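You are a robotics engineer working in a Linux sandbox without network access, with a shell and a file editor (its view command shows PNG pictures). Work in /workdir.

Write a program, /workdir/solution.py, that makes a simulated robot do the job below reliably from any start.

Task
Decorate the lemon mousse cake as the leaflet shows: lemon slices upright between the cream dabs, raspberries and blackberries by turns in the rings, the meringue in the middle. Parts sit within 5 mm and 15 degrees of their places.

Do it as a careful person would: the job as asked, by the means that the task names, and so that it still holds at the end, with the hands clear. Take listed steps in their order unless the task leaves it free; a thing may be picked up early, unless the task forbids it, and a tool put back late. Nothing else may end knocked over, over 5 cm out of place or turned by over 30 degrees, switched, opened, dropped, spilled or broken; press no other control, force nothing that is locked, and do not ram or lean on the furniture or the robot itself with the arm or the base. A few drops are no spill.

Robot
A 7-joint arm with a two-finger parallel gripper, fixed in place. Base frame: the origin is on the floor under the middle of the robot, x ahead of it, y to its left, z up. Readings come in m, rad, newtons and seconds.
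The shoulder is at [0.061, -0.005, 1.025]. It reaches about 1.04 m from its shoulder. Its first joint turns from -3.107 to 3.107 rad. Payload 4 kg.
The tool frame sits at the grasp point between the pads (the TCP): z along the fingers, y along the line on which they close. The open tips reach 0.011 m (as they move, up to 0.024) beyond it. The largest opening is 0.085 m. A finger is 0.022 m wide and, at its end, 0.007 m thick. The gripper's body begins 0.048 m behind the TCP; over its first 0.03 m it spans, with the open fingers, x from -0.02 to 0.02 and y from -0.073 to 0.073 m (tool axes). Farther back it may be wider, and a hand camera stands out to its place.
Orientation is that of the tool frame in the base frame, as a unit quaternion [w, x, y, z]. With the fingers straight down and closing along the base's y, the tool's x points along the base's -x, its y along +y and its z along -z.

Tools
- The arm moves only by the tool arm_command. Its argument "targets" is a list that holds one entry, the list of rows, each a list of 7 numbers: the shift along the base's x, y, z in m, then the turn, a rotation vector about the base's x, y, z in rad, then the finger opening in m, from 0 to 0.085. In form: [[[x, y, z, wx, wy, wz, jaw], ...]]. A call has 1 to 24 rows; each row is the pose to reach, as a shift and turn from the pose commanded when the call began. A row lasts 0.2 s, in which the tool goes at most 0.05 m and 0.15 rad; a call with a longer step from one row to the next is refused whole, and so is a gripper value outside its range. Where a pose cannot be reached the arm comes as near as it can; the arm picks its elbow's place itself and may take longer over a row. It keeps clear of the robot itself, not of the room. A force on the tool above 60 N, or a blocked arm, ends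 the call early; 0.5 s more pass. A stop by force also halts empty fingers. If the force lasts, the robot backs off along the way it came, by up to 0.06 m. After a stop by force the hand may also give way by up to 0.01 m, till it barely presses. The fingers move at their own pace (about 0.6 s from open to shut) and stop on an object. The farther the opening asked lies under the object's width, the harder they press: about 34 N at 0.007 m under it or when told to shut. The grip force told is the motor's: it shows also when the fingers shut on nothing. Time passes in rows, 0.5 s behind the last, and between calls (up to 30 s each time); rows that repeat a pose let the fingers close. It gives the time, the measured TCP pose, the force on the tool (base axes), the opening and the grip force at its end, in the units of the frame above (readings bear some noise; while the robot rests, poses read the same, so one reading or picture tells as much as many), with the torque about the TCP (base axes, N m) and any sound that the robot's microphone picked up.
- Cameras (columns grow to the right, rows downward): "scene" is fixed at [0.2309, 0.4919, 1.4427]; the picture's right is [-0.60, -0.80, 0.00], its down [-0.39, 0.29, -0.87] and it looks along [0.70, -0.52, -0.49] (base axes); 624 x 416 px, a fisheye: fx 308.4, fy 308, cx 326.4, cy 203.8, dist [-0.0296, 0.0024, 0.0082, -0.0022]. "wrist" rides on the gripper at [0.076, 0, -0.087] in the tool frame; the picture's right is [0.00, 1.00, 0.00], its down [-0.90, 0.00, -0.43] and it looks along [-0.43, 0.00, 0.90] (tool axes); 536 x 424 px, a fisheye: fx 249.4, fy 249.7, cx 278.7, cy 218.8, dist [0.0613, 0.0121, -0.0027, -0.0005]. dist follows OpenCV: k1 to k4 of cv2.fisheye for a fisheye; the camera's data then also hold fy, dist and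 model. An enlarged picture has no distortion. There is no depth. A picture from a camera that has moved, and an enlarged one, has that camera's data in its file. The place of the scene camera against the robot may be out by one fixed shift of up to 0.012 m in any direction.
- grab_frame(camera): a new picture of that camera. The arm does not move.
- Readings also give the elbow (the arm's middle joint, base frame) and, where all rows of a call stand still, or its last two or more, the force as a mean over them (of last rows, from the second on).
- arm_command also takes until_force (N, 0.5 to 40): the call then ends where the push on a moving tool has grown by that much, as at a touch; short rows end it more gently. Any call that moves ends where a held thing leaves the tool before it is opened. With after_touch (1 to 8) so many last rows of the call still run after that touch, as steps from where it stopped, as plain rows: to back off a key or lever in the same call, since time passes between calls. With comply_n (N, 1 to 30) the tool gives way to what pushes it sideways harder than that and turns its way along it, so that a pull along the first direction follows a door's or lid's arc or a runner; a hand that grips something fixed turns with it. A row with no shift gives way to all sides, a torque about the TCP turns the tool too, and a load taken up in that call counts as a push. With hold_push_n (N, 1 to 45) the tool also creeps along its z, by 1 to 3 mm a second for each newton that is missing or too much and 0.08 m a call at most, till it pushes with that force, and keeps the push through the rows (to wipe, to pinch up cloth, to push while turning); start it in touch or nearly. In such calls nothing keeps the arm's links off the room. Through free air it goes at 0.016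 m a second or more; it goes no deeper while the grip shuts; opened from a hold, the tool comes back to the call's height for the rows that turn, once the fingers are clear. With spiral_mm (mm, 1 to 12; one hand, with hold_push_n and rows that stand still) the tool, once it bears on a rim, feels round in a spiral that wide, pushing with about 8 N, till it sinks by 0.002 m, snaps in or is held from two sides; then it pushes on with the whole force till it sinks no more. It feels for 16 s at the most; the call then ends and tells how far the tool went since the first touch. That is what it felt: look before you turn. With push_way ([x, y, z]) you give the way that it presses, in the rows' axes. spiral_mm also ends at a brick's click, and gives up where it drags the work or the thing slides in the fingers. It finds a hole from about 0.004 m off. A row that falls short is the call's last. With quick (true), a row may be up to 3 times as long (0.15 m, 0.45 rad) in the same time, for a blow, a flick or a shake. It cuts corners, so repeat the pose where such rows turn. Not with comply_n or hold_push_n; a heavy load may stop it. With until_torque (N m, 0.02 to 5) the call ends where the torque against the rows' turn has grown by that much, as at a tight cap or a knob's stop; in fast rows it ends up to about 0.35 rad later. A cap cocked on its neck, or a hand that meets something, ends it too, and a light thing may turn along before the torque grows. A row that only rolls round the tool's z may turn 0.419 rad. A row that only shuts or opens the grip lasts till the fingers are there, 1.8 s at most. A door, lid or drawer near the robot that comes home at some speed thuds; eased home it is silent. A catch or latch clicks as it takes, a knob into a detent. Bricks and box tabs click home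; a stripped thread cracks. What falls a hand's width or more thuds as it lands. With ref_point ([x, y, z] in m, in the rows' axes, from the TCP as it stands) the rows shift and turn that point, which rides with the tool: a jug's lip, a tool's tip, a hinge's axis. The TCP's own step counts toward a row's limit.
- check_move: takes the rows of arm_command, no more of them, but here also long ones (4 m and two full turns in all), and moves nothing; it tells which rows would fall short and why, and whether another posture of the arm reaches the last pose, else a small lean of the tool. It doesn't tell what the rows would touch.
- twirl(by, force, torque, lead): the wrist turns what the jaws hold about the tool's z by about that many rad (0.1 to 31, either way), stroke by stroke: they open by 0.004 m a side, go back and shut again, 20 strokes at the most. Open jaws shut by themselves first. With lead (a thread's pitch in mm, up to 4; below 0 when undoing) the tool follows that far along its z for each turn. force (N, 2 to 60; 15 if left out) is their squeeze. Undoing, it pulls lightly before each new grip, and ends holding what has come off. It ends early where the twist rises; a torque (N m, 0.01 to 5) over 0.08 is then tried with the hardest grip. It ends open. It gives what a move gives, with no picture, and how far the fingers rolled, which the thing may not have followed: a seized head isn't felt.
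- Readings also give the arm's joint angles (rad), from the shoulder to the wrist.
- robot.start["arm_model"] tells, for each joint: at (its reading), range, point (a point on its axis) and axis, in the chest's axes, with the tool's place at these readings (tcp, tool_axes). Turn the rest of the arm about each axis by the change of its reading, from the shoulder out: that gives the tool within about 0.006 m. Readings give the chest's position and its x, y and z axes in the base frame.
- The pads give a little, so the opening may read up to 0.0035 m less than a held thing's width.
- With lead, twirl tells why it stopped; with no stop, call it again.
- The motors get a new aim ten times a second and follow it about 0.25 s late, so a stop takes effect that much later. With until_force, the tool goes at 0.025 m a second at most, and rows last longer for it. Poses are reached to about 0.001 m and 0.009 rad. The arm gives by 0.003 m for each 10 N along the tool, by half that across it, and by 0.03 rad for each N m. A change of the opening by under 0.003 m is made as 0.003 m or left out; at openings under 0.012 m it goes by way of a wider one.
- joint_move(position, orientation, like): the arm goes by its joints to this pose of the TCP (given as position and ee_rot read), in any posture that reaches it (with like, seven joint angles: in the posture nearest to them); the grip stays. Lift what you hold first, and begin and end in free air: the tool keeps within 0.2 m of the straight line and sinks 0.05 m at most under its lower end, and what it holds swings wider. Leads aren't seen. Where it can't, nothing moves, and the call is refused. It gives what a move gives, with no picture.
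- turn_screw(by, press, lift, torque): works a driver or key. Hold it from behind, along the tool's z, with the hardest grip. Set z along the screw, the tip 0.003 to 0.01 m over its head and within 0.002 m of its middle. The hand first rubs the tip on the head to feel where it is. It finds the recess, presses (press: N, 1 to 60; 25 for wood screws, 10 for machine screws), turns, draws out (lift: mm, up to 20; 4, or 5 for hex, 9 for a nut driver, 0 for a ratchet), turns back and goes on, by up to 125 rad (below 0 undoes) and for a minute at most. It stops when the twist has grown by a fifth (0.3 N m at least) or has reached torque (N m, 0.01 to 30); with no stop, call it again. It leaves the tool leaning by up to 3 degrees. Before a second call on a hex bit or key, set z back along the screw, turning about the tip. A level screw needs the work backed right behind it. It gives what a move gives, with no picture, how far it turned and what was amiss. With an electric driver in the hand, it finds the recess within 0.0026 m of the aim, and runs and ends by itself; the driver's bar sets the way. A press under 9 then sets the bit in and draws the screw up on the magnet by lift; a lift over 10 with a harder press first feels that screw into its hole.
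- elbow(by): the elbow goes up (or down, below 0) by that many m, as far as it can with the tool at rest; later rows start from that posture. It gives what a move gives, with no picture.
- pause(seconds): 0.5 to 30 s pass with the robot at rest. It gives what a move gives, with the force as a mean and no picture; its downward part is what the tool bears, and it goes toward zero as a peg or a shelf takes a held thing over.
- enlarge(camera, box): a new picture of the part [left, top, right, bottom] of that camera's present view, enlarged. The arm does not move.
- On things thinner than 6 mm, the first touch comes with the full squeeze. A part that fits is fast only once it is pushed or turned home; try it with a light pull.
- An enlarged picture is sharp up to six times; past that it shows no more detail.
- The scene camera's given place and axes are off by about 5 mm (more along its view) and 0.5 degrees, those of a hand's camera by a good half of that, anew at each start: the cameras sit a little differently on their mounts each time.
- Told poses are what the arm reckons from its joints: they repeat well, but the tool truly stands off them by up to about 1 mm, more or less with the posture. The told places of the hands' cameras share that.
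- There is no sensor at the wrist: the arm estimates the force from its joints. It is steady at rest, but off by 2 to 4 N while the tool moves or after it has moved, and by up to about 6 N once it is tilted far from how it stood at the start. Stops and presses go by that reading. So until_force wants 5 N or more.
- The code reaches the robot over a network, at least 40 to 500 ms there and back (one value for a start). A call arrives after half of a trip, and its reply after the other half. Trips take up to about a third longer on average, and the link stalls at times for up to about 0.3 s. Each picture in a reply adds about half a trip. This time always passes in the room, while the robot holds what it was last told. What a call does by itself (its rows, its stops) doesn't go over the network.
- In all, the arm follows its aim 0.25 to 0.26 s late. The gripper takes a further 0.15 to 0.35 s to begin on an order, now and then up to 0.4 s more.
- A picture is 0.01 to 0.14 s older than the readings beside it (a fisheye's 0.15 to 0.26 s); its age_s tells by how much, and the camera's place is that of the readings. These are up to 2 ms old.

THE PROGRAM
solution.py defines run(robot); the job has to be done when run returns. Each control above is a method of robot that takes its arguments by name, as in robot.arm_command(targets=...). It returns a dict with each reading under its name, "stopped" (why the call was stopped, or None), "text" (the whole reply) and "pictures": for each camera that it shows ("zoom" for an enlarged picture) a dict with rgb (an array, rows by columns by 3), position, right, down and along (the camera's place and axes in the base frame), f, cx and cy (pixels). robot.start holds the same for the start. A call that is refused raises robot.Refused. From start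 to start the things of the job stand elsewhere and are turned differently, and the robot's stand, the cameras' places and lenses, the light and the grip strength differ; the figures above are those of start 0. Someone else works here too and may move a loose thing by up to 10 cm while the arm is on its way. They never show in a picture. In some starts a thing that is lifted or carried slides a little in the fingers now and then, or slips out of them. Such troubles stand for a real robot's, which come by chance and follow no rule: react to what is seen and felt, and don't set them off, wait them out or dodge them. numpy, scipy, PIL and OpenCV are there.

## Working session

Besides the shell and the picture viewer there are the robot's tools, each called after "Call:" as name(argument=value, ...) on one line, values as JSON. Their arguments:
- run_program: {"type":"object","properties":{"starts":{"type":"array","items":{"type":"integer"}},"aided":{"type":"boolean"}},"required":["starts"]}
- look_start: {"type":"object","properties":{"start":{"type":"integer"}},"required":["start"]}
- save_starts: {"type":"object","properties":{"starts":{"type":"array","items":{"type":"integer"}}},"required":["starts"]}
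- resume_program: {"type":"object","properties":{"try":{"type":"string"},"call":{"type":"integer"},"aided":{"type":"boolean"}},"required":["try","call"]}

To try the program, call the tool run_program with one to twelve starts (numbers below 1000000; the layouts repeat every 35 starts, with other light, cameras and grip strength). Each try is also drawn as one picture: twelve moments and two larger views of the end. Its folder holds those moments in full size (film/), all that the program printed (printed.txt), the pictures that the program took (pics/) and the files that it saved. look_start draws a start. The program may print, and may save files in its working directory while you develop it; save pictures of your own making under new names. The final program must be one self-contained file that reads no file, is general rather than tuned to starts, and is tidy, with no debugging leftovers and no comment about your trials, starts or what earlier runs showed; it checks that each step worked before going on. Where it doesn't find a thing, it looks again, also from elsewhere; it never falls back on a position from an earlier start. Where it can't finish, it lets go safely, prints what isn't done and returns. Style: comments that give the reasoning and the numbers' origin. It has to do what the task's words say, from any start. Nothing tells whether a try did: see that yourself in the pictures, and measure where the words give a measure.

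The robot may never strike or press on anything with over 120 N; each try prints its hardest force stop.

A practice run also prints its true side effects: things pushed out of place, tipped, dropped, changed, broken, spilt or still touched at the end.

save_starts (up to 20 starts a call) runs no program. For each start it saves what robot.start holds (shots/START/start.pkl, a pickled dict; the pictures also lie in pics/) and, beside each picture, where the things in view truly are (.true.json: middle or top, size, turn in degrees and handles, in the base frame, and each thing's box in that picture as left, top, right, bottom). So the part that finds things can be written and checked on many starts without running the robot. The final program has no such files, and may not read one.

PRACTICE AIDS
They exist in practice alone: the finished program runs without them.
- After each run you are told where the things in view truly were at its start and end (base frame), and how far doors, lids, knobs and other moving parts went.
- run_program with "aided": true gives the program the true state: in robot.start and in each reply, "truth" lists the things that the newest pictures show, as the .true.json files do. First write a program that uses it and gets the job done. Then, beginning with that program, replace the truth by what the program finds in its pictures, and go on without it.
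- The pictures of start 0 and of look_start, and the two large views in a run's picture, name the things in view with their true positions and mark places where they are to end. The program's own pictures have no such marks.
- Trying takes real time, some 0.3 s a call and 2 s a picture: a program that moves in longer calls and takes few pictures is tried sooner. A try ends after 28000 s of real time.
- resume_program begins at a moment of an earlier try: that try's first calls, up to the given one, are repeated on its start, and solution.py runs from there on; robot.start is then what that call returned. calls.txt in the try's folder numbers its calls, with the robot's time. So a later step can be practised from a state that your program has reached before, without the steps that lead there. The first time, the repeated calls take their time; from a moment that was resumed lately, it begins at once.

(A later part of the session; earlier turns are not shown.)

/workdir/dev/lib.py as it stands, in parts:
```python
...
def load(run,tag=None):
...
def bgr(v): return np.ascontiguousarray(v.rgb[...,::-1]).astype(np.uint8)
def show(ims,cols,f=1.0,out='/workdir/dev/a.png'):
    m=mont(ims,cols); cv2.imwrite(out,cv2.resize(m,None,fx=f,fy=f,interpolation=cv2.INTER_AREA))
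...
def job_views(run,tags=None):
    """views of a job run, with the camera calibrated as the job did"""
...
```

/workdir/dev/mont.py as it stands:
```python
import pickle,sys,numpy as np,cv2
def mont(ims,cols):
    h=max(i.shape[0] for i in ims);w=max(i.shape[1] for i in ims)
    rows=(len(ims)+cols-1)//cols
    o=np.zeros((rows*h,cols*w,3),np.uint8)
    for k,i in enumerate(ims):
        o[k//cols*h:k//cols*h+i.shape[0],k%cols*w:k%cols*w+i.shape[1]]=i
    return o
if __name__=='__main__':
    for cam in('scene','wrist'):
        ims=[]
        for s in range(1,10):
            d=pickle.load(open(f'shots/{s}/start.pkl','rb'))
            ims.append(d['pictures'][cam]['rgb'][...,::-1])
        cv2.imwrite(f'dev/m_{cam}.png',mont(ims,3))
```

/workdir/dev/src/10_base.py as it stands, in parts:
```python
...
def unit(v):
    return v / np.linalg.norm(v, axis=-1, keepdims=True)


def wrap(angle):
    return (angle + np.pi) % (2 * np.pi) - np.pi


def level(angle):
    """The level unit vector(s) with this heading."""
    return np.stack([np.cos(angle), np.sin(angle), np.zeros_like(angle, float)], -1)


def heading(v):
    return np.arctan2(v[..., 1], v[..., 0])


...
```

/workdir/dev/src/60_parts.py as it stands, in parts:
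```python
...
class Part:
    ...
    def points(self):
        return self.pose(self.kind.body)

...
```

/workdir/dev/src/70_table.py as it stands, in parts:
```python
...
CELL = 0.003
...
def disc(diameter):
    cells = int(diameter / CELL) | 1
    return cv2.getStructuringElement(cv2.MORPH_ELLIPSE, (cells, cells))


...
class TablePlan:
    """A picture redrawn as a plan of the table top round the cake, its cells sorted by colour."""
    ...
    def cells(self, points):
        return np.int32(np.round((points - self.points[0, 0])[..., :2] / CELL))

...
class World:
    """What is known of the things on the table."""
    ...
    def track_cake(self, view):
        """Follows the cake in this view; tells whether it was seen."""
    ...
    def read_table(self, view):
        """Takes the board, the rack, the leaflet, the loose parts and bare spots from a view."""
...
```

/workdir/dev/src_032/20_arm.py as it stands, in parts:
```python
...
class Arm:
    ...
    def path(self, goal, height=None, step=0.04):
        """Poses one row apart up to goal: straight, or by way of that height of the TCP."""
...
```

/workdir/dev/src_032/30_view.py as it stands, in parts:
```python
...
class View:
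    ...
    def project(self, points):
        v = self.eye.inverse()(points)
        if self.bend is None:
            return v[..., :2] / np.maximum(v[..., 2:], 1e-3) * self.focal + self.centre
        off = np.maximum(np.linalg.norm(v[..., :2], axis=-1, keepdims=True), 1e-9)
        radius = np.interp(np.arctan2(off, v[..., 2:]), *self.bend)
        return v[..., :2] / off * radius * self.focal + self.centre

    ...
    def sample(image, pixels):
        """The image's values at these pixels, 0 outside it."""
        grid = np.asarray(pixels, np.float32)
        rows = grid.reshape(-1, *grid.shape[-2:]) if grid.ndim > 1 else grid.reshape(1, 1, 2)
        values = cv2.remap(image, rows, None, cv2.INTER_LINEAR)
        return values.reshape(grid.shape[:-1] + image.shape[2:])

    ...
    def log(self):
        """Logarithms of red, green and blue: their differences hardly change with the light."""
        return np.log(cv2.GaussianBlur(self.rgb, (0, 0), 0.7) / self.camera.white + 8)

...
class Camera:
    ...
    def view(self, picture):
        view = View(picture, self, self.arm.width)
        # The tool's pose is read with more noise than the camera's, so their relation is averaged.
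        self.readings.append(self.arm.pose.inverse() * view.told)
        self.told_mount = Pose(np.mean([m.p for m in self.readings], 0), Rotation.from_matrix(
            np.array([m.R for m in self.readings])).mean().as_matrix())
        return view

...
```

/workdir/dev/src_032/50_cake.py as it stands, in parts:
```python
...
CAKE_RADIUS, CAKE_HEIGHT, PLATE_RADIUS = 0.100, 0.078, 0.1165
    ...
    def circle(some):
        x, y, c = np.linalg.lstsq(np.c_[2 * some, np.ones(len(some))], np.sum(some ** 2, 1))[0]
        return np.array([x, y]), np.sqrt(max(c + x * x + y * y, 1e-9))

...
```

View /workdir/dev/a.png

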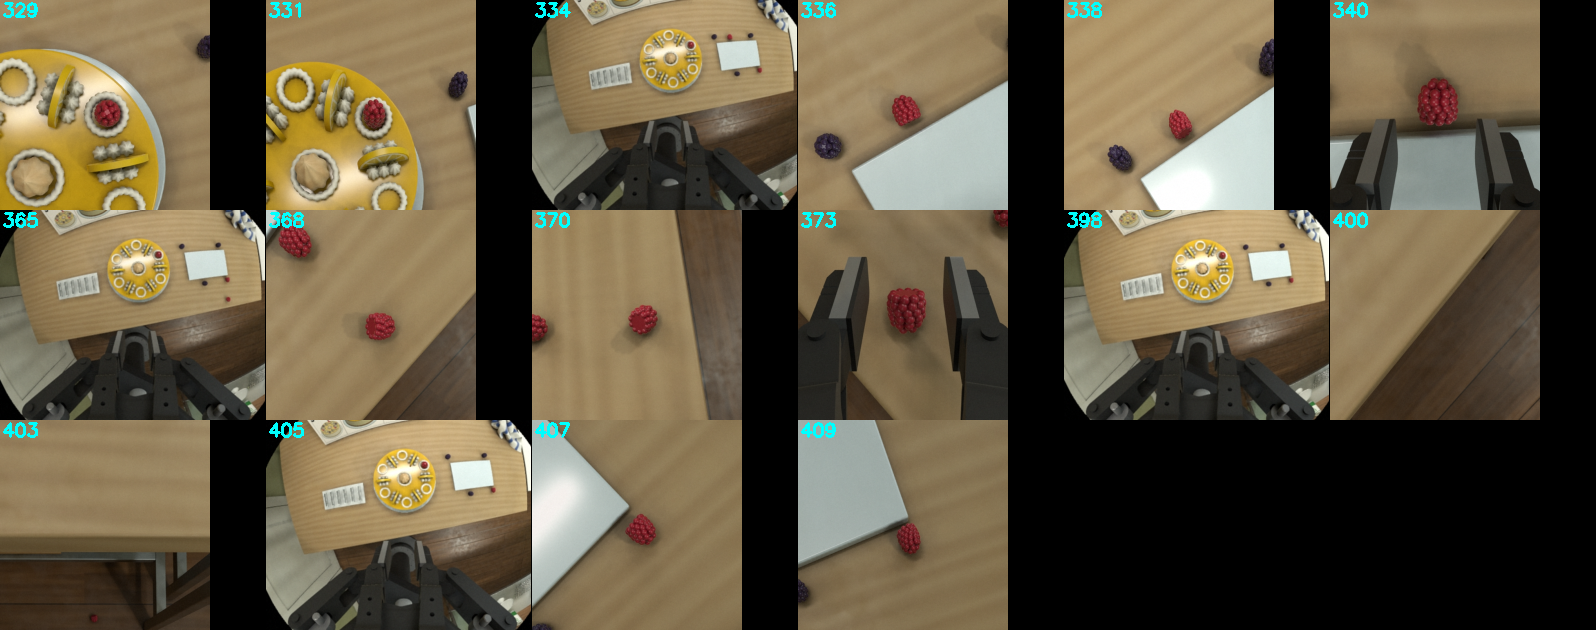

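```bash
cd /workdir/dev; sed -n 9,52p ../runs/033_start1045/out.txt | cut -c1-200; sed -n 193,222p ../runs/033_start1045/out.txt | cut -c1-200
```

```text
[17 29] grasp True grip 0 cost 0.2911 anew 0.0547 held [-1.6633 -0.     30.0516] lean 12.0
[19 32] hover 46 0.5511 err [ 0.  -0.6  0.2] t0
[19 32] refit err [-0.1 -0.3  0.2] t0
[25 41] close 0.0298 0.0304 [1.9, 1.8, 1.7, 2.3]
[25 41] closed err [-0.2  0.   0.2] t0
[26 42] lifted err [-0.2  0.2  0.2] t0
[26 42] put 0 heading 8.5166
[28 46] over [0.0409 0.2373 0.    ] err [-0.2 -0.4  0.7] t0
[30 48] over [ 0.1092 -0.305   0.    ] err [ 0.4  0.2 -0.1] t0
[40 60] pushes [ 0.8  1.   1.   0.5  0.2  0.2 -0.6 -0.4 -0.4 -0.3] err [ 0.3 -0.4  0.7] t0
[46 69] TROUBLE the meringue is not seen to sit right at [0.6091 0.2456 0.9673] side meringue
[46 69] --- 1
[48 72] survey [0.5631 0.3274 0.8182] [0, 6, 3, 3] strays 0 placed 0 board True rack True leaflet True
[48 72] leads [(array([0.798, 0.109, 0.759]), 'err [ 234.8 -219.4  -73.8] t0'), (array([0.56 , 0.328, 0.83 ]), 'err [-2.8  0.4 -2.2] t0'), (array([0.545, 0.263, 0.83 ]), 'err [-17.7 -65.   -2.2] t0')]
[48 72] choose 1.5016 [0.7978 0.1086 0.7586]
[52 79]    upright z 4.0 inf
[52 79]    trace 0.3398
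[52 79] TROUBLE the meringue is not where it seemed at [0.6576 0.1572 0.8573] side meringue
[52 79] --- 2
[54 84] survey [0.5632 0.3274 0.8182] [0, 6, 3, 3] strays 0 placed 0 board True rack True leaflet True
[54 84] choose 1.5608 [0.5453 0.263  0.8302]
[58 92] TROUBLE the meringue is not where it seemed at [0.5745 0.2264 0.9748] side meringue
[58 92] --- 3
[60 95] survey [0.5631 0.3276 0.8182] [0, 6, 3, 3] strays 0 placed 0 board True rack True leaflet True
[62 97] survey [0.5633 0.3271 0.8182] [0, 5, 3, 3] strays 0 placed 0 board True rack True leaflet True
[64 101] survey [0.563  0.3275 0.8182] [0, 9, 3, 2] strays 0 placed 0 board True rack True leaflet True
[64 101] choose 2.5016 [0.7978 0.1086 0.7586]
[68 108]    upright z 10.9117 1.2094
[68 108]    trace 0.3278
[68 108] TROUBLE the meringue is not where it seemed at [ 0.7156 -0.0037  0.8669] side meringue
[68 108] --- 4
[70 113] survey [0.5631 0.3276 0.8182] [0, 6, 3, 3] strays 0 placed 0 board True rack True leaflet True
[72 116] survey [0.563  0.3276 0.8182] [0, 5, 3, 3] strays 0 placed 0 board True rack True leaflet True
[74 119] survey [0.563  0.3276 0.8182] [0, 9, 3, 2] strays 0 placed 0 board True rack True leaflet True
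[74 119] choose 2.5608 [0.5453 0.263  0.8302]
[78 127] TROUBLE the meringue is not where it seemed at [0.5749 0.2266 0.9742] side meringue
[78 127] --- 5
[80 129] survey [0.5634 0.3277 0.8182] [0, 6, 3, 3] strays 0 placed 0 board True rack True leaflet True
[82 132] survey [0.5632 0.3279 0.8182] [0, 4, 3, 3] strays 0 placed 0 board True rack True leaflet True
[84 135] survey [0.563  0.3274 0.8182] [0, 9, 3, 2] strays 0 placed 0 board True rack True leaflet True
[84 135] choose 2.5658 [0.5631 0.3274 0.8326]
[88 143]    upright z 1.398 0.8755
[88 143]    raw tilt meringue 0 err [-0.  -0.8  1.6] t0
[88 143] locate meringue [0.563  0.3267 0.8182] tilt 0 misfit 0.9264 64 err [-0.  -1.3  0.2] t0
[334 510] choose 0.3327 [0.7804 0.1956 0.7535]
[338 515]    raw tilt raspberry 92 err [-0.3 -0.8  0.7] t90
[338 515] locate raspberry [0.7758 0.1882 0.7511] tilt 92 misfit 0.2224 64 err [-0.3 -0.8  0.7] t90
[338 515] grasp False grip 0 cost 4.8378 anew 0.1857 held [-7.8252  0.     19.6903] lean 10.0311
[340 519] hover 32 0.2785 err [-0.3 -0.8  0.7] t90
[340 519] refit err [-0.3 -0.8  0.7] t90
[346 527] close 0.0195 0.0199 [0.5, 1.1, 0.8, 0.8]
[346 527] closed err [-0.3 -0.8  0.7] t90
[347 529] lifted err [-0.1 -0.3  0.9] t90
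[347 529] aside [ 0.7012 -0.0384  0.7515] tilt 90.0
[360 550] pushes [-0.4 -1.1  0.3  1.2  1.2  1.6 -0.  -1.  -0.9 -0.9] err [0.3 0.1 0.3] t88
[362 553] --- 0
[364 558] survey [0.5633 0.3276 0.8182] [0, 0, 2, 3] strays 1 placed 8 board True rack True leaflet True
[364 558] choose 0.0 [ 0.7012 -0.0478  0.75  ]
[368 565]    raw tilt raspberry 90 err [ 0.  -0.3  1.7] t90
[368 565] locate raspberry [ 0.7009 -0.0388  0.7516] tilt 90 misfit 0.135 64 err [ 0.  -0.3  1.7] t90
[368 565] grasp False grip 0 cost 2.2409 anew 0.1857 held [-5.353   0.     27.2988] lean 47.547
[370 571] hover 32 0.9809 err [ 0.  -0.3  1.7] t90
[370 571] refit err [ 0.  -0.3  1.7] t90
[376 579] close 0.0195 0.0199 [0.7, 1.2, 0.5, 0.5]
[376 579] closed err [ 0.  -0.4  1.7] t90
[377 581] lifted err [ 0.2 -0.6  1.9] t90
[377 581] aside [0.7013 0.0036 0.7427] tilt 11.4592
[392 605] pushes [-0.4  0.2  0.6  1.   1.2  0.4 -0.3 -0.6 -1.  -1.3] err [-0.6 -1.3 -0.3] t12
[394 608] --- 0
[396 611] survey [0.5632 0.3279 0.8182] [0, 0, 2, 3] strays 1 placed 8 board True rack True leaflet True
[396 611] choose 0.0 [0.7023 0.0052 0.7504]
[400 616]    raw tilt raspberry 3 err [-0.3  0.3 -0.8] t0
[400 616] locate raspberry [0.7007 0.0041 0.7402] tilt 0 misfit 0.2487 64 err [-0.3  0.1 -0.3] t0
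[400 616] grasp True grip 0 cost 0.1862 anew 0.1857 held [ 0.      0.     29.3536] lean 0.0
```

```bash
cd /workdir/dev; cat > t_spots.py <<'E'
from lib import *
def overlay(w,v):
    p=w.plan; im=v.sample(np.float32(bgr(v)),v.project(p.points)).astype(np.uint8).copy()
    for m,c in ((w.top,(255,0,0)),(p.wood,(0,255,255))):
        cs,_=cv2.findContours(np.uint8(m),cv2.RETR_LIST,cv2.CHAIN_APPROX_NONE); cv2.drawContours(im,cs,-1,c,1)
    for s in w.spots: cv2.circle(im,tuple(int(x) for x in p.cells(s)),2,(0,0,255),-1)
    return np.ascontiguousarray(im[::-1])
if __name__=='__main__':
    run=sys.argv[1]
    cam,V,cake=job_views(run,('leaflet','survey')); w=World(cake,cam.arm.shoulder); ims=[]
    S=[v for v in V if v.tag in('leaflet','survey')]
    for v in S:
        w.track_cake(v); w.read_table(v)
        if v.n in (364,396,436,468,334,607): ims.append(overlay(w,v))
    show(ims,3)
E
./py t_spots.py 033_start1045; cat src/30_view.py
```

```text
# ------------------------------------------------------------------ pictures

class View:
    """One picture of the hand camera, with the geometry to measure in it."""

    def __init__(self, picture, camera, opening):
        self.rgb = np.asarray(picture["rgb"], np.float32)
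        self.camera, self.opening = camera, opening
        self.told = Pose(np.array(picture["position"], float), Rotation.from_matrix(
            np.column_stack([picture[k] for k in ("right", "down", "along")])).as_matrix())
        self.focal = np.array([picture["f"], picture.get("fy", picture["f"])], float)
        self.centre = np.array([picture["cx"], picture["cy"]]) - 0.5  # told from the corner
        self.size = np.array(self.rgb.shape[1::-1])
        self.bend = None
        if picture.get("model") == "fisheye":
            theta = np.linspace(0, 1.6, 801)
            self.bend = theta, theta * np.polyval([*picture["dist"][::-1], 1], theta ** 2)

    @property
    def tool(self):
        return self.told * self.camera.told_mount.inverse()

    @property
    def eye(self):
        return self.tool * self.camera.mount

    def project(self, points):
        v = self.eye.inverse()(points)
        if self.bend is None:
            return v[..., :2] / np.maximum(v[..., 2:], 1e-3) * self.focal + self.centre
        off = np.maximum(np.linalg.norm(v[..., :2], axis=-1, keepdims=True), 1e-9)
        radius = np.interp(np.arctan2(off, v[..., 2:]), *self.bend)
        return v[..., :2] / off * radius * self.focal + self.centre

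    def rays(self, pixels):
        v = (pixels - self.centre) / self.focal
        radius = np.maximum(np.linalg.norm(v, axis=-1, keepdims=True), 1e-9)
        theta = np.arctan(radius) if self.bend is None else np.interp(radius, *self.bend[::-1])
        return np.concatenate([v / radius * np.sin(theta), np.cos(theta)], -1) @ self.eye.R.T

    def on_level(self, pixels, z):
        """Where the pixels' rays come down to height z."""
        rays = self.rays(pixels)
        return self.eye.p + rays * (z - self.eye.p[2]) / np.minimum(rays[..., 2:], -1e-3)

    def scale(self, point):
        """Pixels for each metre at that point."""
        step = 0.001 * self.eye.R[:, 0]
        return np.linalg.norm(self.project(point + step) - self.project(point)) / 0.001

    @staticmethod
    def sample(image, pixels):
        """The image's values at these pixels, 0 outside it."""
        grid = np.asarray(pixels, np.float32)
        rows = grid.reshape(-1, *grid.shape[-2:]) if grid.ndim > 1 else grid.reshape(1, 1, 2)
        values = cv2.remap(image, rows, None, cv2.INTER_LINEAR)
        return values.reshape(grid.shape[:-1] + image.shape[2:])

    @cached_property
    def free(self):
        """1 where the picture shows the room: not the hand, not the fisheye's black corners."""
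        mask = np.ones(self.rgb.shape[:2], np.uint8)
        for box in finger_boxes(self.opening) + BULK[:2]:
            pixels = self.project(self.tool(box_points(*box)))
            cv2.fillConvexPoly(mask, cv2.convexHull(np.int32(pixels.round())), 0)
        if self.bend is not None:
            v, u = np.indices(mask.shape)
            mask[np.hypot(u - self.centre[0], v - self.centre[1]) > 1.12 * self.focal[0]] = 0
        return cv2.erode(mask, np.ones((5, 5)), borderValue=0).astype(np.float32)

    def shows(self, points):
        return self.sample(self.free, self.project(points)) > 0.99

    @cached_property
    def log(self):
        """Logarithms of red, green and blue: their differences hardly change with the light."""
        return np.log(cv2.GaussianBlur(self.rgb, (0, 0), 0.7) / self.camera.white + 8)

    @cached_property
    def yellow(self):
        """About 0.8 on glaze and rind, 0.3 on wood, 0.1 on cream, 0 on white things."""
        return 1 - np.exp(np.minimum(self.log[..., 2] - self.log[..., 1], 0))

    @cached_property
    def warm(self):
        """Red over blue: about 0.5 on wood and on the meringue, 0 on white things."""
        return self.log[..., 0] - self.log[..., 2]

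    @cached_property
    def purple(self):
        """Lack of green: 0.4 and more on both kinds of berry, about 0 or less on all else."""
        return (self.log[..., 0] + self.log[..., 2]) / 2 - self.log[..., 1]

    @cached_property
    def tint(self):
        """For finding outlines. Brightness counts little, or a shadow would pass for the part."""
        return np.dstack([self.warm, self.yellow, 0.25 * self.log[..., 1]])


class Camera:
    """The hand camera. Its true mount differs from the told one and is measured at the start."""

    def __init__(self, robot, arm):
        self.robot, self.arm = robot, arm
        self.readings = []
        self.white = np.ones(3, np.float32)
        self.lens = self.view(robot.start["pictures"]["wrist"])
        self.mount = self.told_mount

    def view(self, picture):
        view = View(picture, self, self.arm.width)
        # The tool's pose is read with more noise than the camera's, so their relation is averaged.
        self.readings.append(self.arm.pose.inverse() * view.told)
        self.told_mount = Pose(np.mean([m.p for m in self.readings], 0), Rotation.from_matrix(
            np.array([m.R for m in self.readings])).mean().as_matrix())
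        return view

    def frame(self):
        return self.view(self.robot.grab_frame(camera="wrist")["pictures"]["wrist"])

    def zoom(self, point, radius):
        """An enlarged picture of what lies within radius of the point."""
        lens = self.lens
        lens.told = self.arm.pose * self.told_mount
        pixels = lens.project(point + radius * np.vstack([lens.eye.R.T[:2], -lens.eye.R.T[:2]]))
        half = min(np.ptp(pixels, axis=0).max(), lens.size.min()) / 2
        middle = np.clip(lens.project(point), half, lens.size - half)
        box = [int(v) for v in (*(middle - half), *(middle + half))]
        return self.view(self.robot.enlarge(camera="wrist", box=box)["pictures"]["zoom"])
```

View /workdir/dev/a.png

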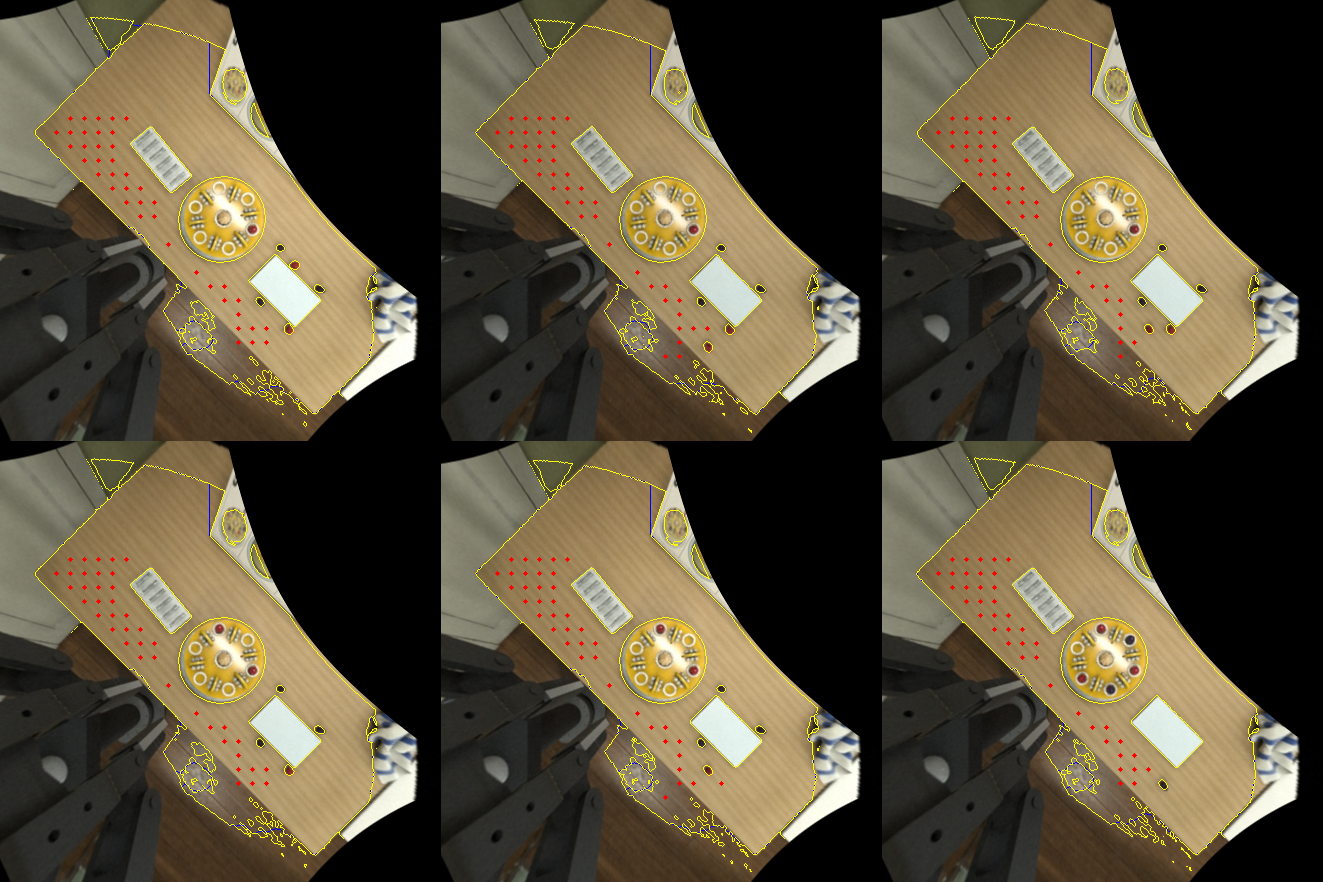

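```bash
cd /workdir/dev; ls ../runs | awk -F_ '{print $1}' | uniq -c | tail -22 | tr '\n' ';'; cat > mk_surv.py <<'E'
from lib import *
import re
runs={}
for d in sorted(glob.glob('/workdir/runs/0[123][0-9]_start*')):
    n=int(os.path.basename(d)[:3]); s=int(d.split('start')[1])
    if n>=19 and os.path.exists(d+'/log.pkl'): runs[s]=os.path.basename(d)
print(len(runs))
out=[]
for s,run in sorted(runs.items()):
    try: cam,V,cake=job_views(run,('leaflet','survey'))
    except Exception as e: print(run,'x',e); continue
    S=[v for v in V if v.tag in('leaflet','survey')]
    keep=S[:2]+S[2:][-3::2]
    for v in keep:
        v.rgb=v.rgb.astype(np.uint8)
        for k in('log','yellow','warm','purple','free','tint'): v.__dict__.pop(k,None)
    cam.robot=None; cam.arm.robot=None
    out.append((run,cam,keep,cake))
pickle.dump(out,open('surv.pkl','wb'))
E
time ./py mk_surv.py
```

```text
      4 012;      1 013;      4 014;      2 015;      6 016;      4 017;     12 018;      3 019;      4 020;      6 021;      6 022;      6 023;      4 024;      6 025;      4 026;      4 027;      6 028;      6 029;      4 030;      6 031;      6 032;      1 033;44
real	0m43.514s
user	0m37.723s
sys	0m3.677s
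```

```bash
cd /workdir/dev; cat > t_spots2.py <<'E'
from lib import *
from t_spots import overlay
D=pickle.load(open('surv.pkl','rb')); a,b=int(sys.argv[1]),int(sys.argv[2]); ims=[]
for run,cam,S,cake in D[a:b]:
    w=World(cake,cam.arm.shoulder)
    for v in S[:2]:
        v.rgb=np.float32(v.rgb); w.track_cake(v); w.read_table(v)
    im=overlay(w,v); cv2.putText(im,run[4:]+' %d'%len(w.spots),(4,24),0,.8,(255,255,0),2); ims.append(im)
show(ims,6,0.72)
E
./py t_spots2.py 0 24
```

```text
(no output)
```

View /workdir/dev/a.png

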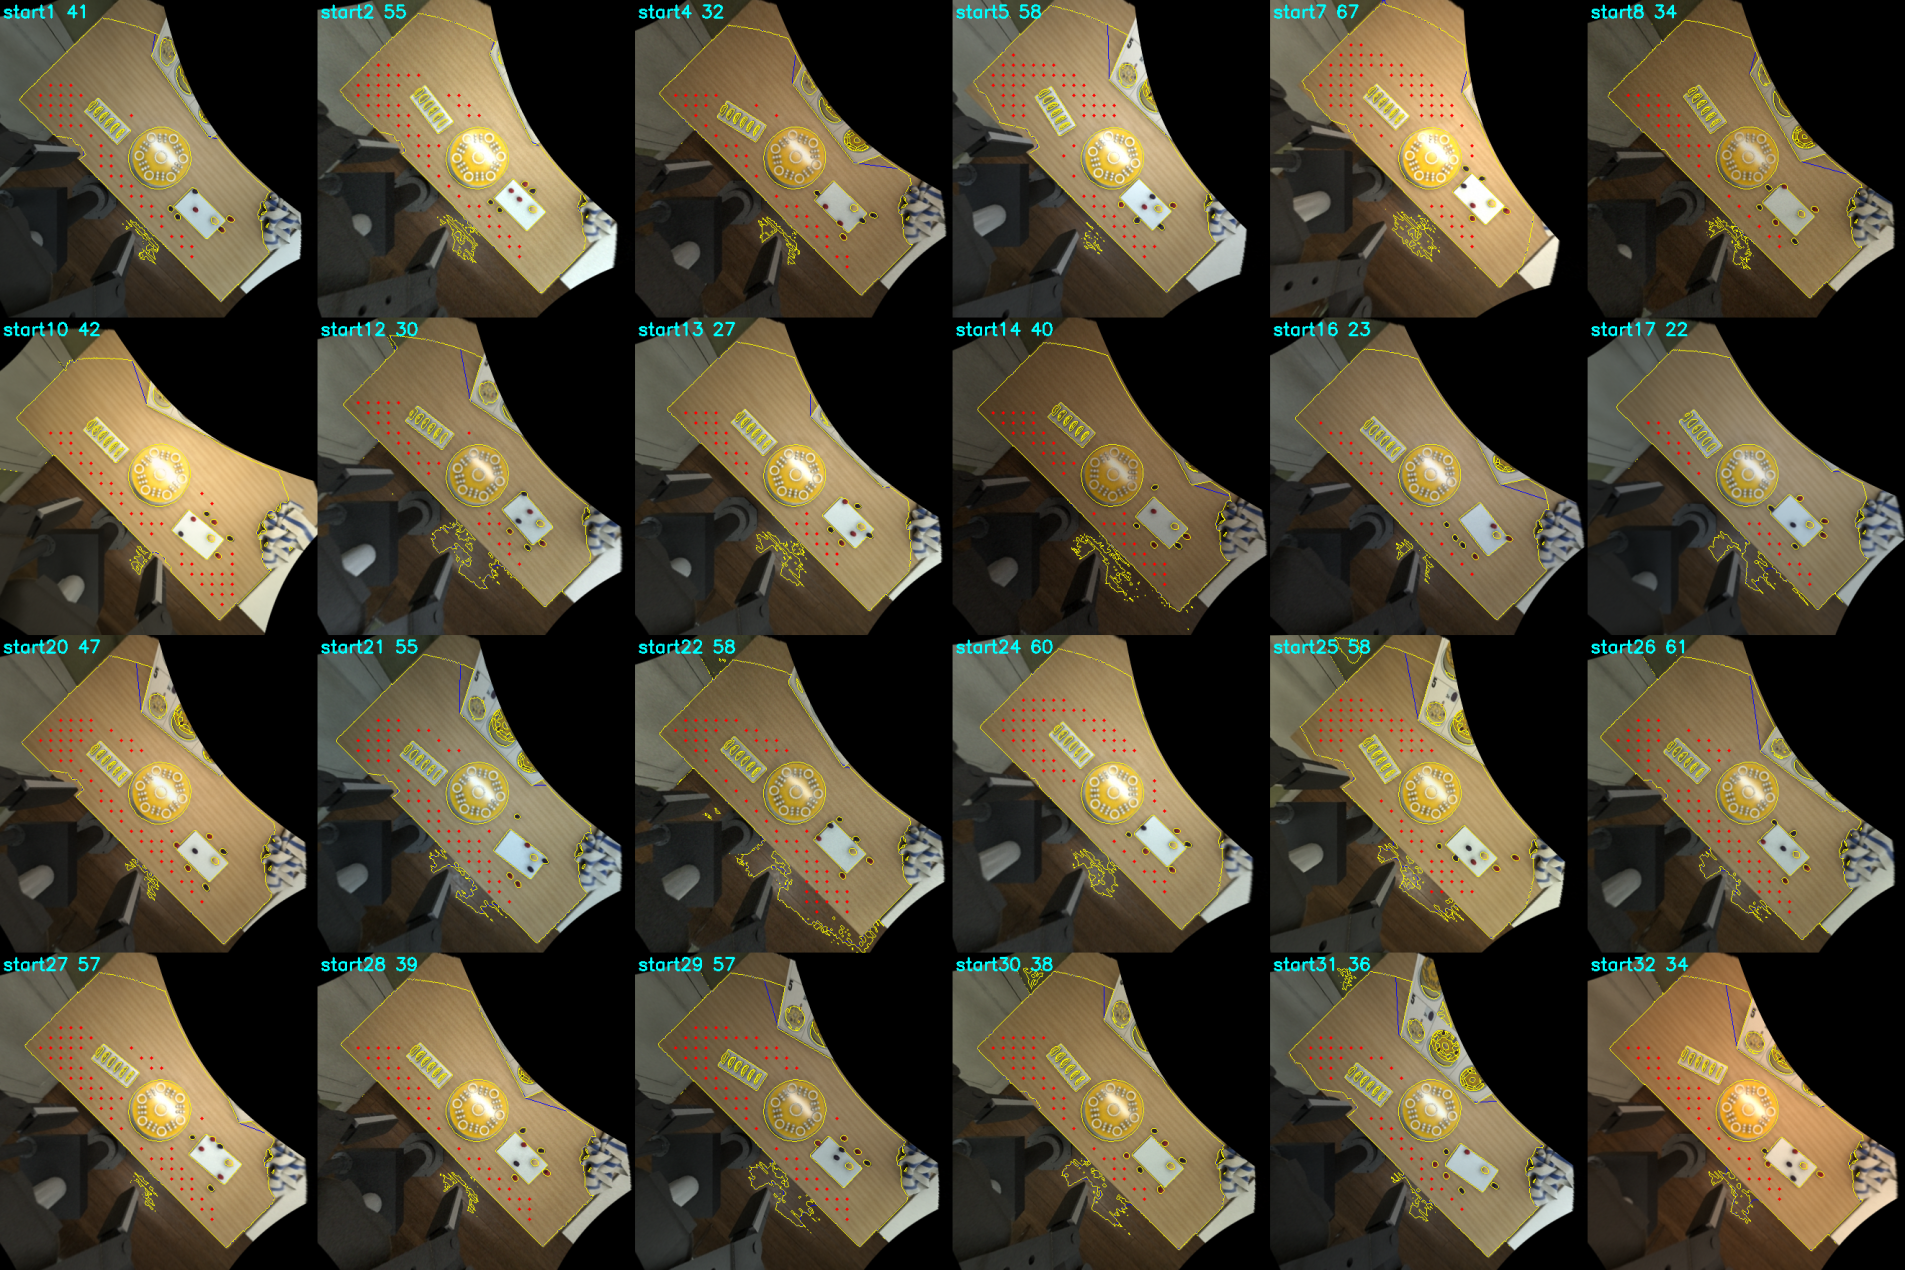

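```bash
cd /workdir/dev; cat ed.py; cat > t_edge.py <<'E'
from lib import *
D=pickle.load(open('surv.pkl','rb'))
def edge(plan,view,shoulder):
    pixels = view.project(plan.points)
    light=view.sample(view.log[...,1].copy(),pixels)
    seen=(view.sample(view.free,pixels)>0.99)&~plan.cake
    steps=cv2.Canny(np.uint8(np.clip(40*light,0,255)),LO,HI,L2gradient=True)*cv2.erode(np.uint8(seen),disc(0.012))
    lines=cv2.HoughLinesWithAccumulator(steps,1.5,0.005,40)
    out=[]
    for rho,theta,votes in ([] if lines is None else lines.reshape(-1,3)):
        n=level(float(theta)); a,b=[(p-plan.points[0,0])@n-rho*CELL for p in (plan.middle,shoulder)]
        if a*b<0: out.append((int(votes),abs(a),np.degrees(heading(-np.sign(a)*n))))
    if not out: return None
    alt=[o for o in out if abs(o[1]-out[0][1])>0.03 or abs(o[2]-out[0][2])>12]
    return out[0],alt[0][0] if alt else 0
LO,HI=15,30
for run,cam,S,cake in D:
    w=World(cake,cam.arm.shoulder); s=''
    for v in S:
        v.rgb=np.float32(v.rgb); w.track_cake(v); e=edge(TablePlan(v,w.cake),v,w.shoulder)
        s+=' | '+('%3d(%2d) %3.0f %4.1f'%(e[0][0],e[1],e[0][1]*1e3,e[0][2]) if e else '-')
    print(run[9:],s)
E
./py t_edge.py; python -c "import cv2;print(cv2.__version__)"
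```

```text
def sub(f,a,b,n=1):
    f='/workdir/dev/src/'+f; s=open(f).read(); assert s.count(a)>=1,(f,a); open(f,'w').write(s.replace(a,b) if n==0 else s.replace(a,b,n))
def between(f,a,b,new):
    f='/workdir/dev/src/'+f; s=open(f).read(); i=s.index(a); j=s.index(b,i) if b else len(s); open(f,'w').write(s[:i]+new+s[j:])
1  | 104(90)   2 -135.6 | 288(139) 240 -134.7 | 283(140) 240 -134.7 | 264(134) 240 -134.7
2  | 159(96) 204 -135.6 | 330(113) 209 -135.0 | 235(95) 209 -134.7 | 301(106) 209 -134.7
4  | 132(120) 204 -135.3 | 291(110) 209 -134.7 | 285(110) 204 -135.0 | 284(109) 204 -135.0
5  | 185(115) 231 -135.0 | 384(138) 231 -135.0 | 346(146) 231 -135.0 | 311(131) 231 -135.0
7  | 237(120) 173 -134.7 | 360(135) 173 -134.7 | 410(136) 173 -135.0 | 430(133) 173 -135.0
8  | 117(111) 144 153.8 | 418(119) 227 -135.0 | 396(108) 227 -135.0 | 399(113) 227 -135.0
10  | 126(110)   6 -135.0 | 235(127) 249 -134.7 | 249(127) 245 -135.3 | 255(129) 245 -135.3
12  | 213(118) 182 -135.3 | 307(116) 182 -135.3 | 309(120) 182 -135.3 | 316(112) 182 -135.3
13  | 273(150) 177 -135.0 | 391(179) 177 -134.7 | 227(153) 173 -135.3 | 369(185) 177 -135.0
14  | 218(112) 200 -135.0 | 478(92) 200 -135.0 | 187(90) 200 -135.0 | 477(129) 200 -135.0
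16  | 146(120)   7 -142.5 | 476(139) 227 -135.0 | 378(132) 227 -135.0 | 388(142) 227 -135.0
17  | 176(133) 182 -135.0 | 436(125) 182 -135.0 | 228(120) 182 -135.0 | 389(125) 182 -135.0
20  | 124(110)  11 -133.6 | 307(130) 254 -135.3 | 251(128) 254 -135.3 | 255(118) 254 -135.3
21  | 113(113)   9 -131.3 | 299(117) 263 -135.0 | 195(114) 258 -135.3 | 248(119) 263 -135.0
22  | 194(108) 222 -135.0 | 440(134) 222 -135.0 | 175(139) 222 -135.0 | 346(151) 222 -135.0
24  | 186(107) 195 -135.0 | 331(117) 195 -135.0 | 348(111) 195 -135.0 | 351(108) 195 -135.0
25  | 140(122) 240 -135.3 | 319(165) 245 -134.7 | 267(151) 245 -134.7 | 270(145) 245 -134.7
26  | 137(105)  36 150.7 | 296(139) 267 -134.7 | 257(138) 267 -134.7 | 268(138) 267 -134.7
27  | 196(107) 204 -135.0 | 472(97) 204 -135.0 | 465(93) 204 -135.0 | 467(91) 204 -135.0
28  | 123(107)  51 -136.7 | 481(140) 204 -135.0 | 412(132) 204 -135.0 | 437(139) 204 -135.0
29  | 184(107) 204 -135.3 | 294(98) 209 -134.7 | 288(108) 204 -135.3 | 290(112) 209 -134.7
30  | 127(101) 209 -135.3 | 290(105) 209 -135.3 | 284(111) 213 -134.7 | 299(111) 213 -134.7
31  | 117(113)  95 164.2 | 346(122) 258 -135.0 | 288(110) 258 -135.0 | 271(119) 258 -135.0
32  | 124(105)  99 167.0 | 442(95) 222 -135.0 | 418(96) 222 -135.0 | 425(99) 222 -135.0
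33  | 149(129) 182 -134.7 | 310(134) 182 -135.3 | 327(121) 254 -135.0 | 295(127) 254 -135.0
34  | 109(98) 141 177.6 | 425(115) 249 -135.0 | 429(129) 249 -135.0 | 426(127) 249 -135.0
36  |  99(93)   2 -135.6 | 285(129) 240 -134.7 | 249(126) 240 -134.7 | 299(139) 240 -134.7
37  | 173(101) 204 -135.6 | 312(116) 209 -134.7 | 333(117) 209 -134.7 | 296(113) 209 -134.7
38  | 103(101) 236 -135.0 | 350(98) 236 -135.0 | 250(100) 236 -135.0 | 268(105) 236 -135.0
39  | 143(116) 209 -134.7 | 310(109) 209 -134.7 | 310(124) 209 -134.7 | 312(124) 209 -134.7
40  | 201(111) 231 -135.0 | 382(143) 231 -135.0 | 309(140) 231 -135.0 | 323(137) 231 -135.0
42  | 255(116) 173 -135.0 | 381(120) 173 -135.0 | 373(123) 173 -135.0 | 376(120) 173 -135.0
43  | 112(102) 144 153.8 | 441(122) 227 -135.0 | 413(119) 227 -135.0 | 416(129) 227 -135.0
44  | 118(113)  27 150.4 | 311(127) 249 -135.0 | 294(134) 249 -135.0 | 309(127) 249 -135.0
45  | 123(113)   6 -135.0 | 224(122) 249 -134.7 | 170(126) 249 -134.7
46  | 137(122) 227 -135.0 | 406(131) 227 -135.0 | 403(131) 227 -135.0 | 404(146) 227 -135.0
47  | 222(123) 182 -135.3 | 333(114) 182 -135.3 | 210(118) 182 -135.3 | 330(118) 182 -135.3
48  | 263(145) 177 -135.0 | 473(159) 177 -135.0 | 465(168) 177 -135.0 | 458(168) 177 -135.0
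49  | 200(110) 200 -135.0 | 458(92) 200 -135.0 | 317(121) 123 -134.7 | 322(131) 123 -134.7
50  | 238(118) 195 -135.0 | 446(123) 195 -135.0 | 453(122) 195 -135.0 | 455(125) 195 -135.0
51  | 149(122)   7 -142.5 | 491(131) 227 -135.0 | 406(132) 227 -135.0
52  | 169(125) 182 -135.0 | 380(128) 182 -135.0 | 404(125) 182 -135.0 | 360(126) 182 -135.0
55  | 126(114)  10 -133.3 | 298(124) 254 -135.3 | 253(122) 254 -135.3 | 247(121) 254 -135.3
1045  | 140(107) 209 -135.3 | 293(111) 213 -134.7 | 294(114) 213 -135.0 | 310(101) 213 -135.0
4.12.0
```

```bash
cd /workdir/dev; cat > t_edge.py <<'E'
from lib import *
import time
D=pickle.load(open('surv.pkl','rb'))
def edge(plan,view,shoulder):
    pixels = view.project(plan.points)
    light=view.sample(view.log[...,1].copy(),pixels)
    seen=(view.sample(view.free,pixels)>0.99)&~plan.cake
    rise=np.dstack(np.gradient(light)[::-1])
    steep=seen&(np.linalg.norm(rise,axis=2)>0.06)
    points,fall=plan.points[steep]-plan.middle,-unit(rise[steep])
    out=[]
    for way in heading(shoulder-plan.middle)+np.arange(-1,1,0.01):
        votes,far=np.histogram(points@level(way),100,(PLATE_RADIUS,PLATE_RADIUS+100*CELL),weights=fall@level(way)[:2])
        votes=np.convolve(votes,[1,1,1],'same')
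        out+=[(int(votes[k]),far[k]+CELL/2,np.degrees(wrap(way))) for k in np.argsort(-votes)[:12]]
    out.sort(reverse=True)
    alt=[o for o in out if abs(o[1]-out[0][1])>0.03 or abs(o[2]-out[0][2])>12]
    return out[0],alt[0][0] if alt else 0
for run,cam,S,cake in D:
    w=World(cake,cam.arm.shoulder); s=''
    for v in S:
        v.rgb=np.float32(v.rgb); w.track_cake(v); p=TablePlan(v,w.cake); t=time.time(); e=edge(p,v,w.shoulder); t=time.time()-t
        s+=' | '+('%3d(%2d) %3.0f %4.1f'%(e[0][0],e[1],e[0][1]*1e3,e[0][2]) if e else '-')
    print(run[9:],s)
print(t)
E
./py t_edge.py
```

```text
1  | 256(186) 241 -134.8 | 812(162) 238 -135.4 | 759(158) 238 -135.4 | 764(176) 238 -135.4
2  | 437(202) 208 -134.8 | 862(174) 208 -134.8 | 551(132) 208 -134.8 | 835(168) 208 -134.7
4  | 425(147) 208 -135.0 | 916(191) 208 -135.0 | 911(143) 205 -135.1 | 917(163) 208 -135.0
5  | 411(262) 232 -134.9 | 775(205) 232 -134.9 | 705(200) 232 -134.9 | 693(189) 232 -134.9
7  | 634(149) 172 -134.9 | 895(231) 172 -134.9 | 1011(165) 172 -134.9 | 1009(160) 172 -134.9
8  | 295(150) 226 -135.0 | 894(171) 223 -135.0 | 881(160) 226 -135.0 | 874(172) 226 -135.0
10  | 113(101) 229 -93.8 | 881(271) 247 -135.1 | 877(211) 247 -135.1 | 838(213) 247 -135.1
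12  | 656(182) 184 -134.8 | 987(219) 184 -134.8 | 916(214) 184 -134.7 | 930(188) 184 -134.8
13  | 616(147) 175 -135.1 | 962(154) 175 -135.1 | 483(139) 175 -135.1 | 1017(147) 175 -135.1
14  | 445(141) 199 -135.4 | 872(215) 202 -134.8 | 383(132) 202 -134.9 | 863(151) 202 -134.8
16  | 143(136) 241 -92.1 | 986(184) 226 -135.1 | 875(162) 226 -135.0 | 892(162) 226 -135.0
17  | 402(126) 181 -135.0 | 942(185) 181 -135.0 | 473(120) 181 -135.0 | 906(187) 181 -134.9
20  | 272(188) 121 171.6 | 808(198) 256 -135.1 | 636(200) 256 -135.1 | 635(214) 256 -135.2
21  | 305(265) 133 168.1 | 775(219) 259 -135.2 | 434(190) 259 -135.2 | 675(214) 259 -135.2
22  | 522(197) 220 -135.3 | 814(163) 220 -135.3 | 351(149) 223 -134.7 | 672(177) 220 -135.3
24  | 559(159) 193 -135.4 | 870(238) 196 -134.8 | 915(173) 196 -134.8 | 915(165) 196 -134.8
25  | 351(204) 241 -135.3 | 793(222) 244 -134.8 | 607(216) 241 -135.3 | 610(214) 241 -135.3
26  | 217(159) 268 -134.7 | 768(161) 265 -135.3 | 708(155) 265 -134.8 | 723(147) 265 -135.3
27  | 553(171) 202 -135.4 | 1003(153) 205 -134.8 | 978(145) 205 -134.8 | 1003(144) 205 -134.8
28  | 339(134) 202 -135.3 | 931(188) 202 -135.3 | 921(147) 202 -135.2 | 921(149) 202 -135.2
29  | 503(226) 208 -134.9 | 863(200) 205 -134.9 | 917(175) 205 -134.9 | 881(174) 205 -134.9
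30  | 327(238) 211 -134.9 | 840(153) 211 -134.9 | 885(147) 211 -134.8 | 876(139) 211 -134.8
31  | 311(183) 145 174.7 | 800(232) 256 -134.9 | 614(218) 256 -134.9 | 652(230) 256 -134.9
32  | 295(191) 223 -134.6 | 1002(198) 220 -135.2 | 957(180) 220 -135.2 | 944(211) 220 -135.2
33  | 379(132) 181 -135.2 | 895(221) 181 -135.2 | 806(191) 253 -134.9 | 796(194) 253 -134.9
34  | 271(185) 136 178.3 | 891(219) 247 -135.3 | 847(200) 247 -135.3 | 849(202) 250 -134.7
36  | 276(209) 241 -134.8 | 803(186) 241 -134.9 | 754(183) 238 -135.4 | 765(192) 238 -135.4
37  | 536(210) 208 -134.8 | 870(159) 208 -134.9 | 895(157) 208 -134.8 | 890(158) 208 -134.8
38  | 258(159) 238 -134.7 | 860(165) 235 -135.3 | 753(176) 235 -135.3 | 782(181) 235 -135.3
39  | 487(170) 205 -135.3 | 947(214) 208 -134.7 | 958(171) 208 -134.7 | 964(164) 208 -134.7
40  | 442(255) 229 -135.5 | 814(209) 232 -134.9 | 742(186) 232 -134.9 | 747(195) 232 -134.9
42  | 608(159) 172 -134.9 | 824(237) 172 -134.9 | 869(168) 172 -134.9 | 891(166) 172 -134.9
43  | 272(160) 223 -135.2 | 989(161) 226 -135.2 | 942(199) 226 -135.2 | 932(197) 226 -135.2
44  | 188(121) 154 -79.6 | 968(182) 247 -135.2 | 809(191) 247 -135.2 | 813(202) 247 -135.2
45  | 118(89) 238 -92.9 | 812(224) 247 -134.8 | 704(186) 247 -134.7
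46  | 334(153) 226 -135.1 | 853(180) 226 -135.0 | 915(173) 226 -135.1 | 882(172) 226 -135.1
47  | 605(144) 181 -135.2 | 918(191) 184 -134.6 | 497(126) 181 -135.3 | 933(184) 181 -135.2
48  | 657(172) 175 -135.4 | 1018(183) 178 -134.8 | 1027(173) 178 -134.8 | 1012(177) 178 -134.8
49  | 402(141) 199 -135.2 | 815(196) 199 -135.1 | 788(213) 121 -135.4 | 819(222) 121 -135.4
50  | 522(195) 196 -135.1 | 887(136) 196 -135.1 | 941(157) 196 -135.1 | 909(162) 196 -135.1
51  | 298(143) 223 -135.4 | 1046(176) 226 -134.8 | 989(175) 226 -134.8
52  | 371(134) 181 -135.0 | 938(176) 181 -135.0 | 928(164) 181 -135.1 | 929(176) 181 -135.0
55  | 288(188) 130 170.6 | 837(214) 256 -135.0 | 681(242) 256 -135.0 | 671(231) 256 -135.0
1045  | 455(252) 211 -135.0 | 859(166) 211 -135.0 | 838(172) 211 -135.0 | 849(165) 211 -135.0
0.05700993537902832
```

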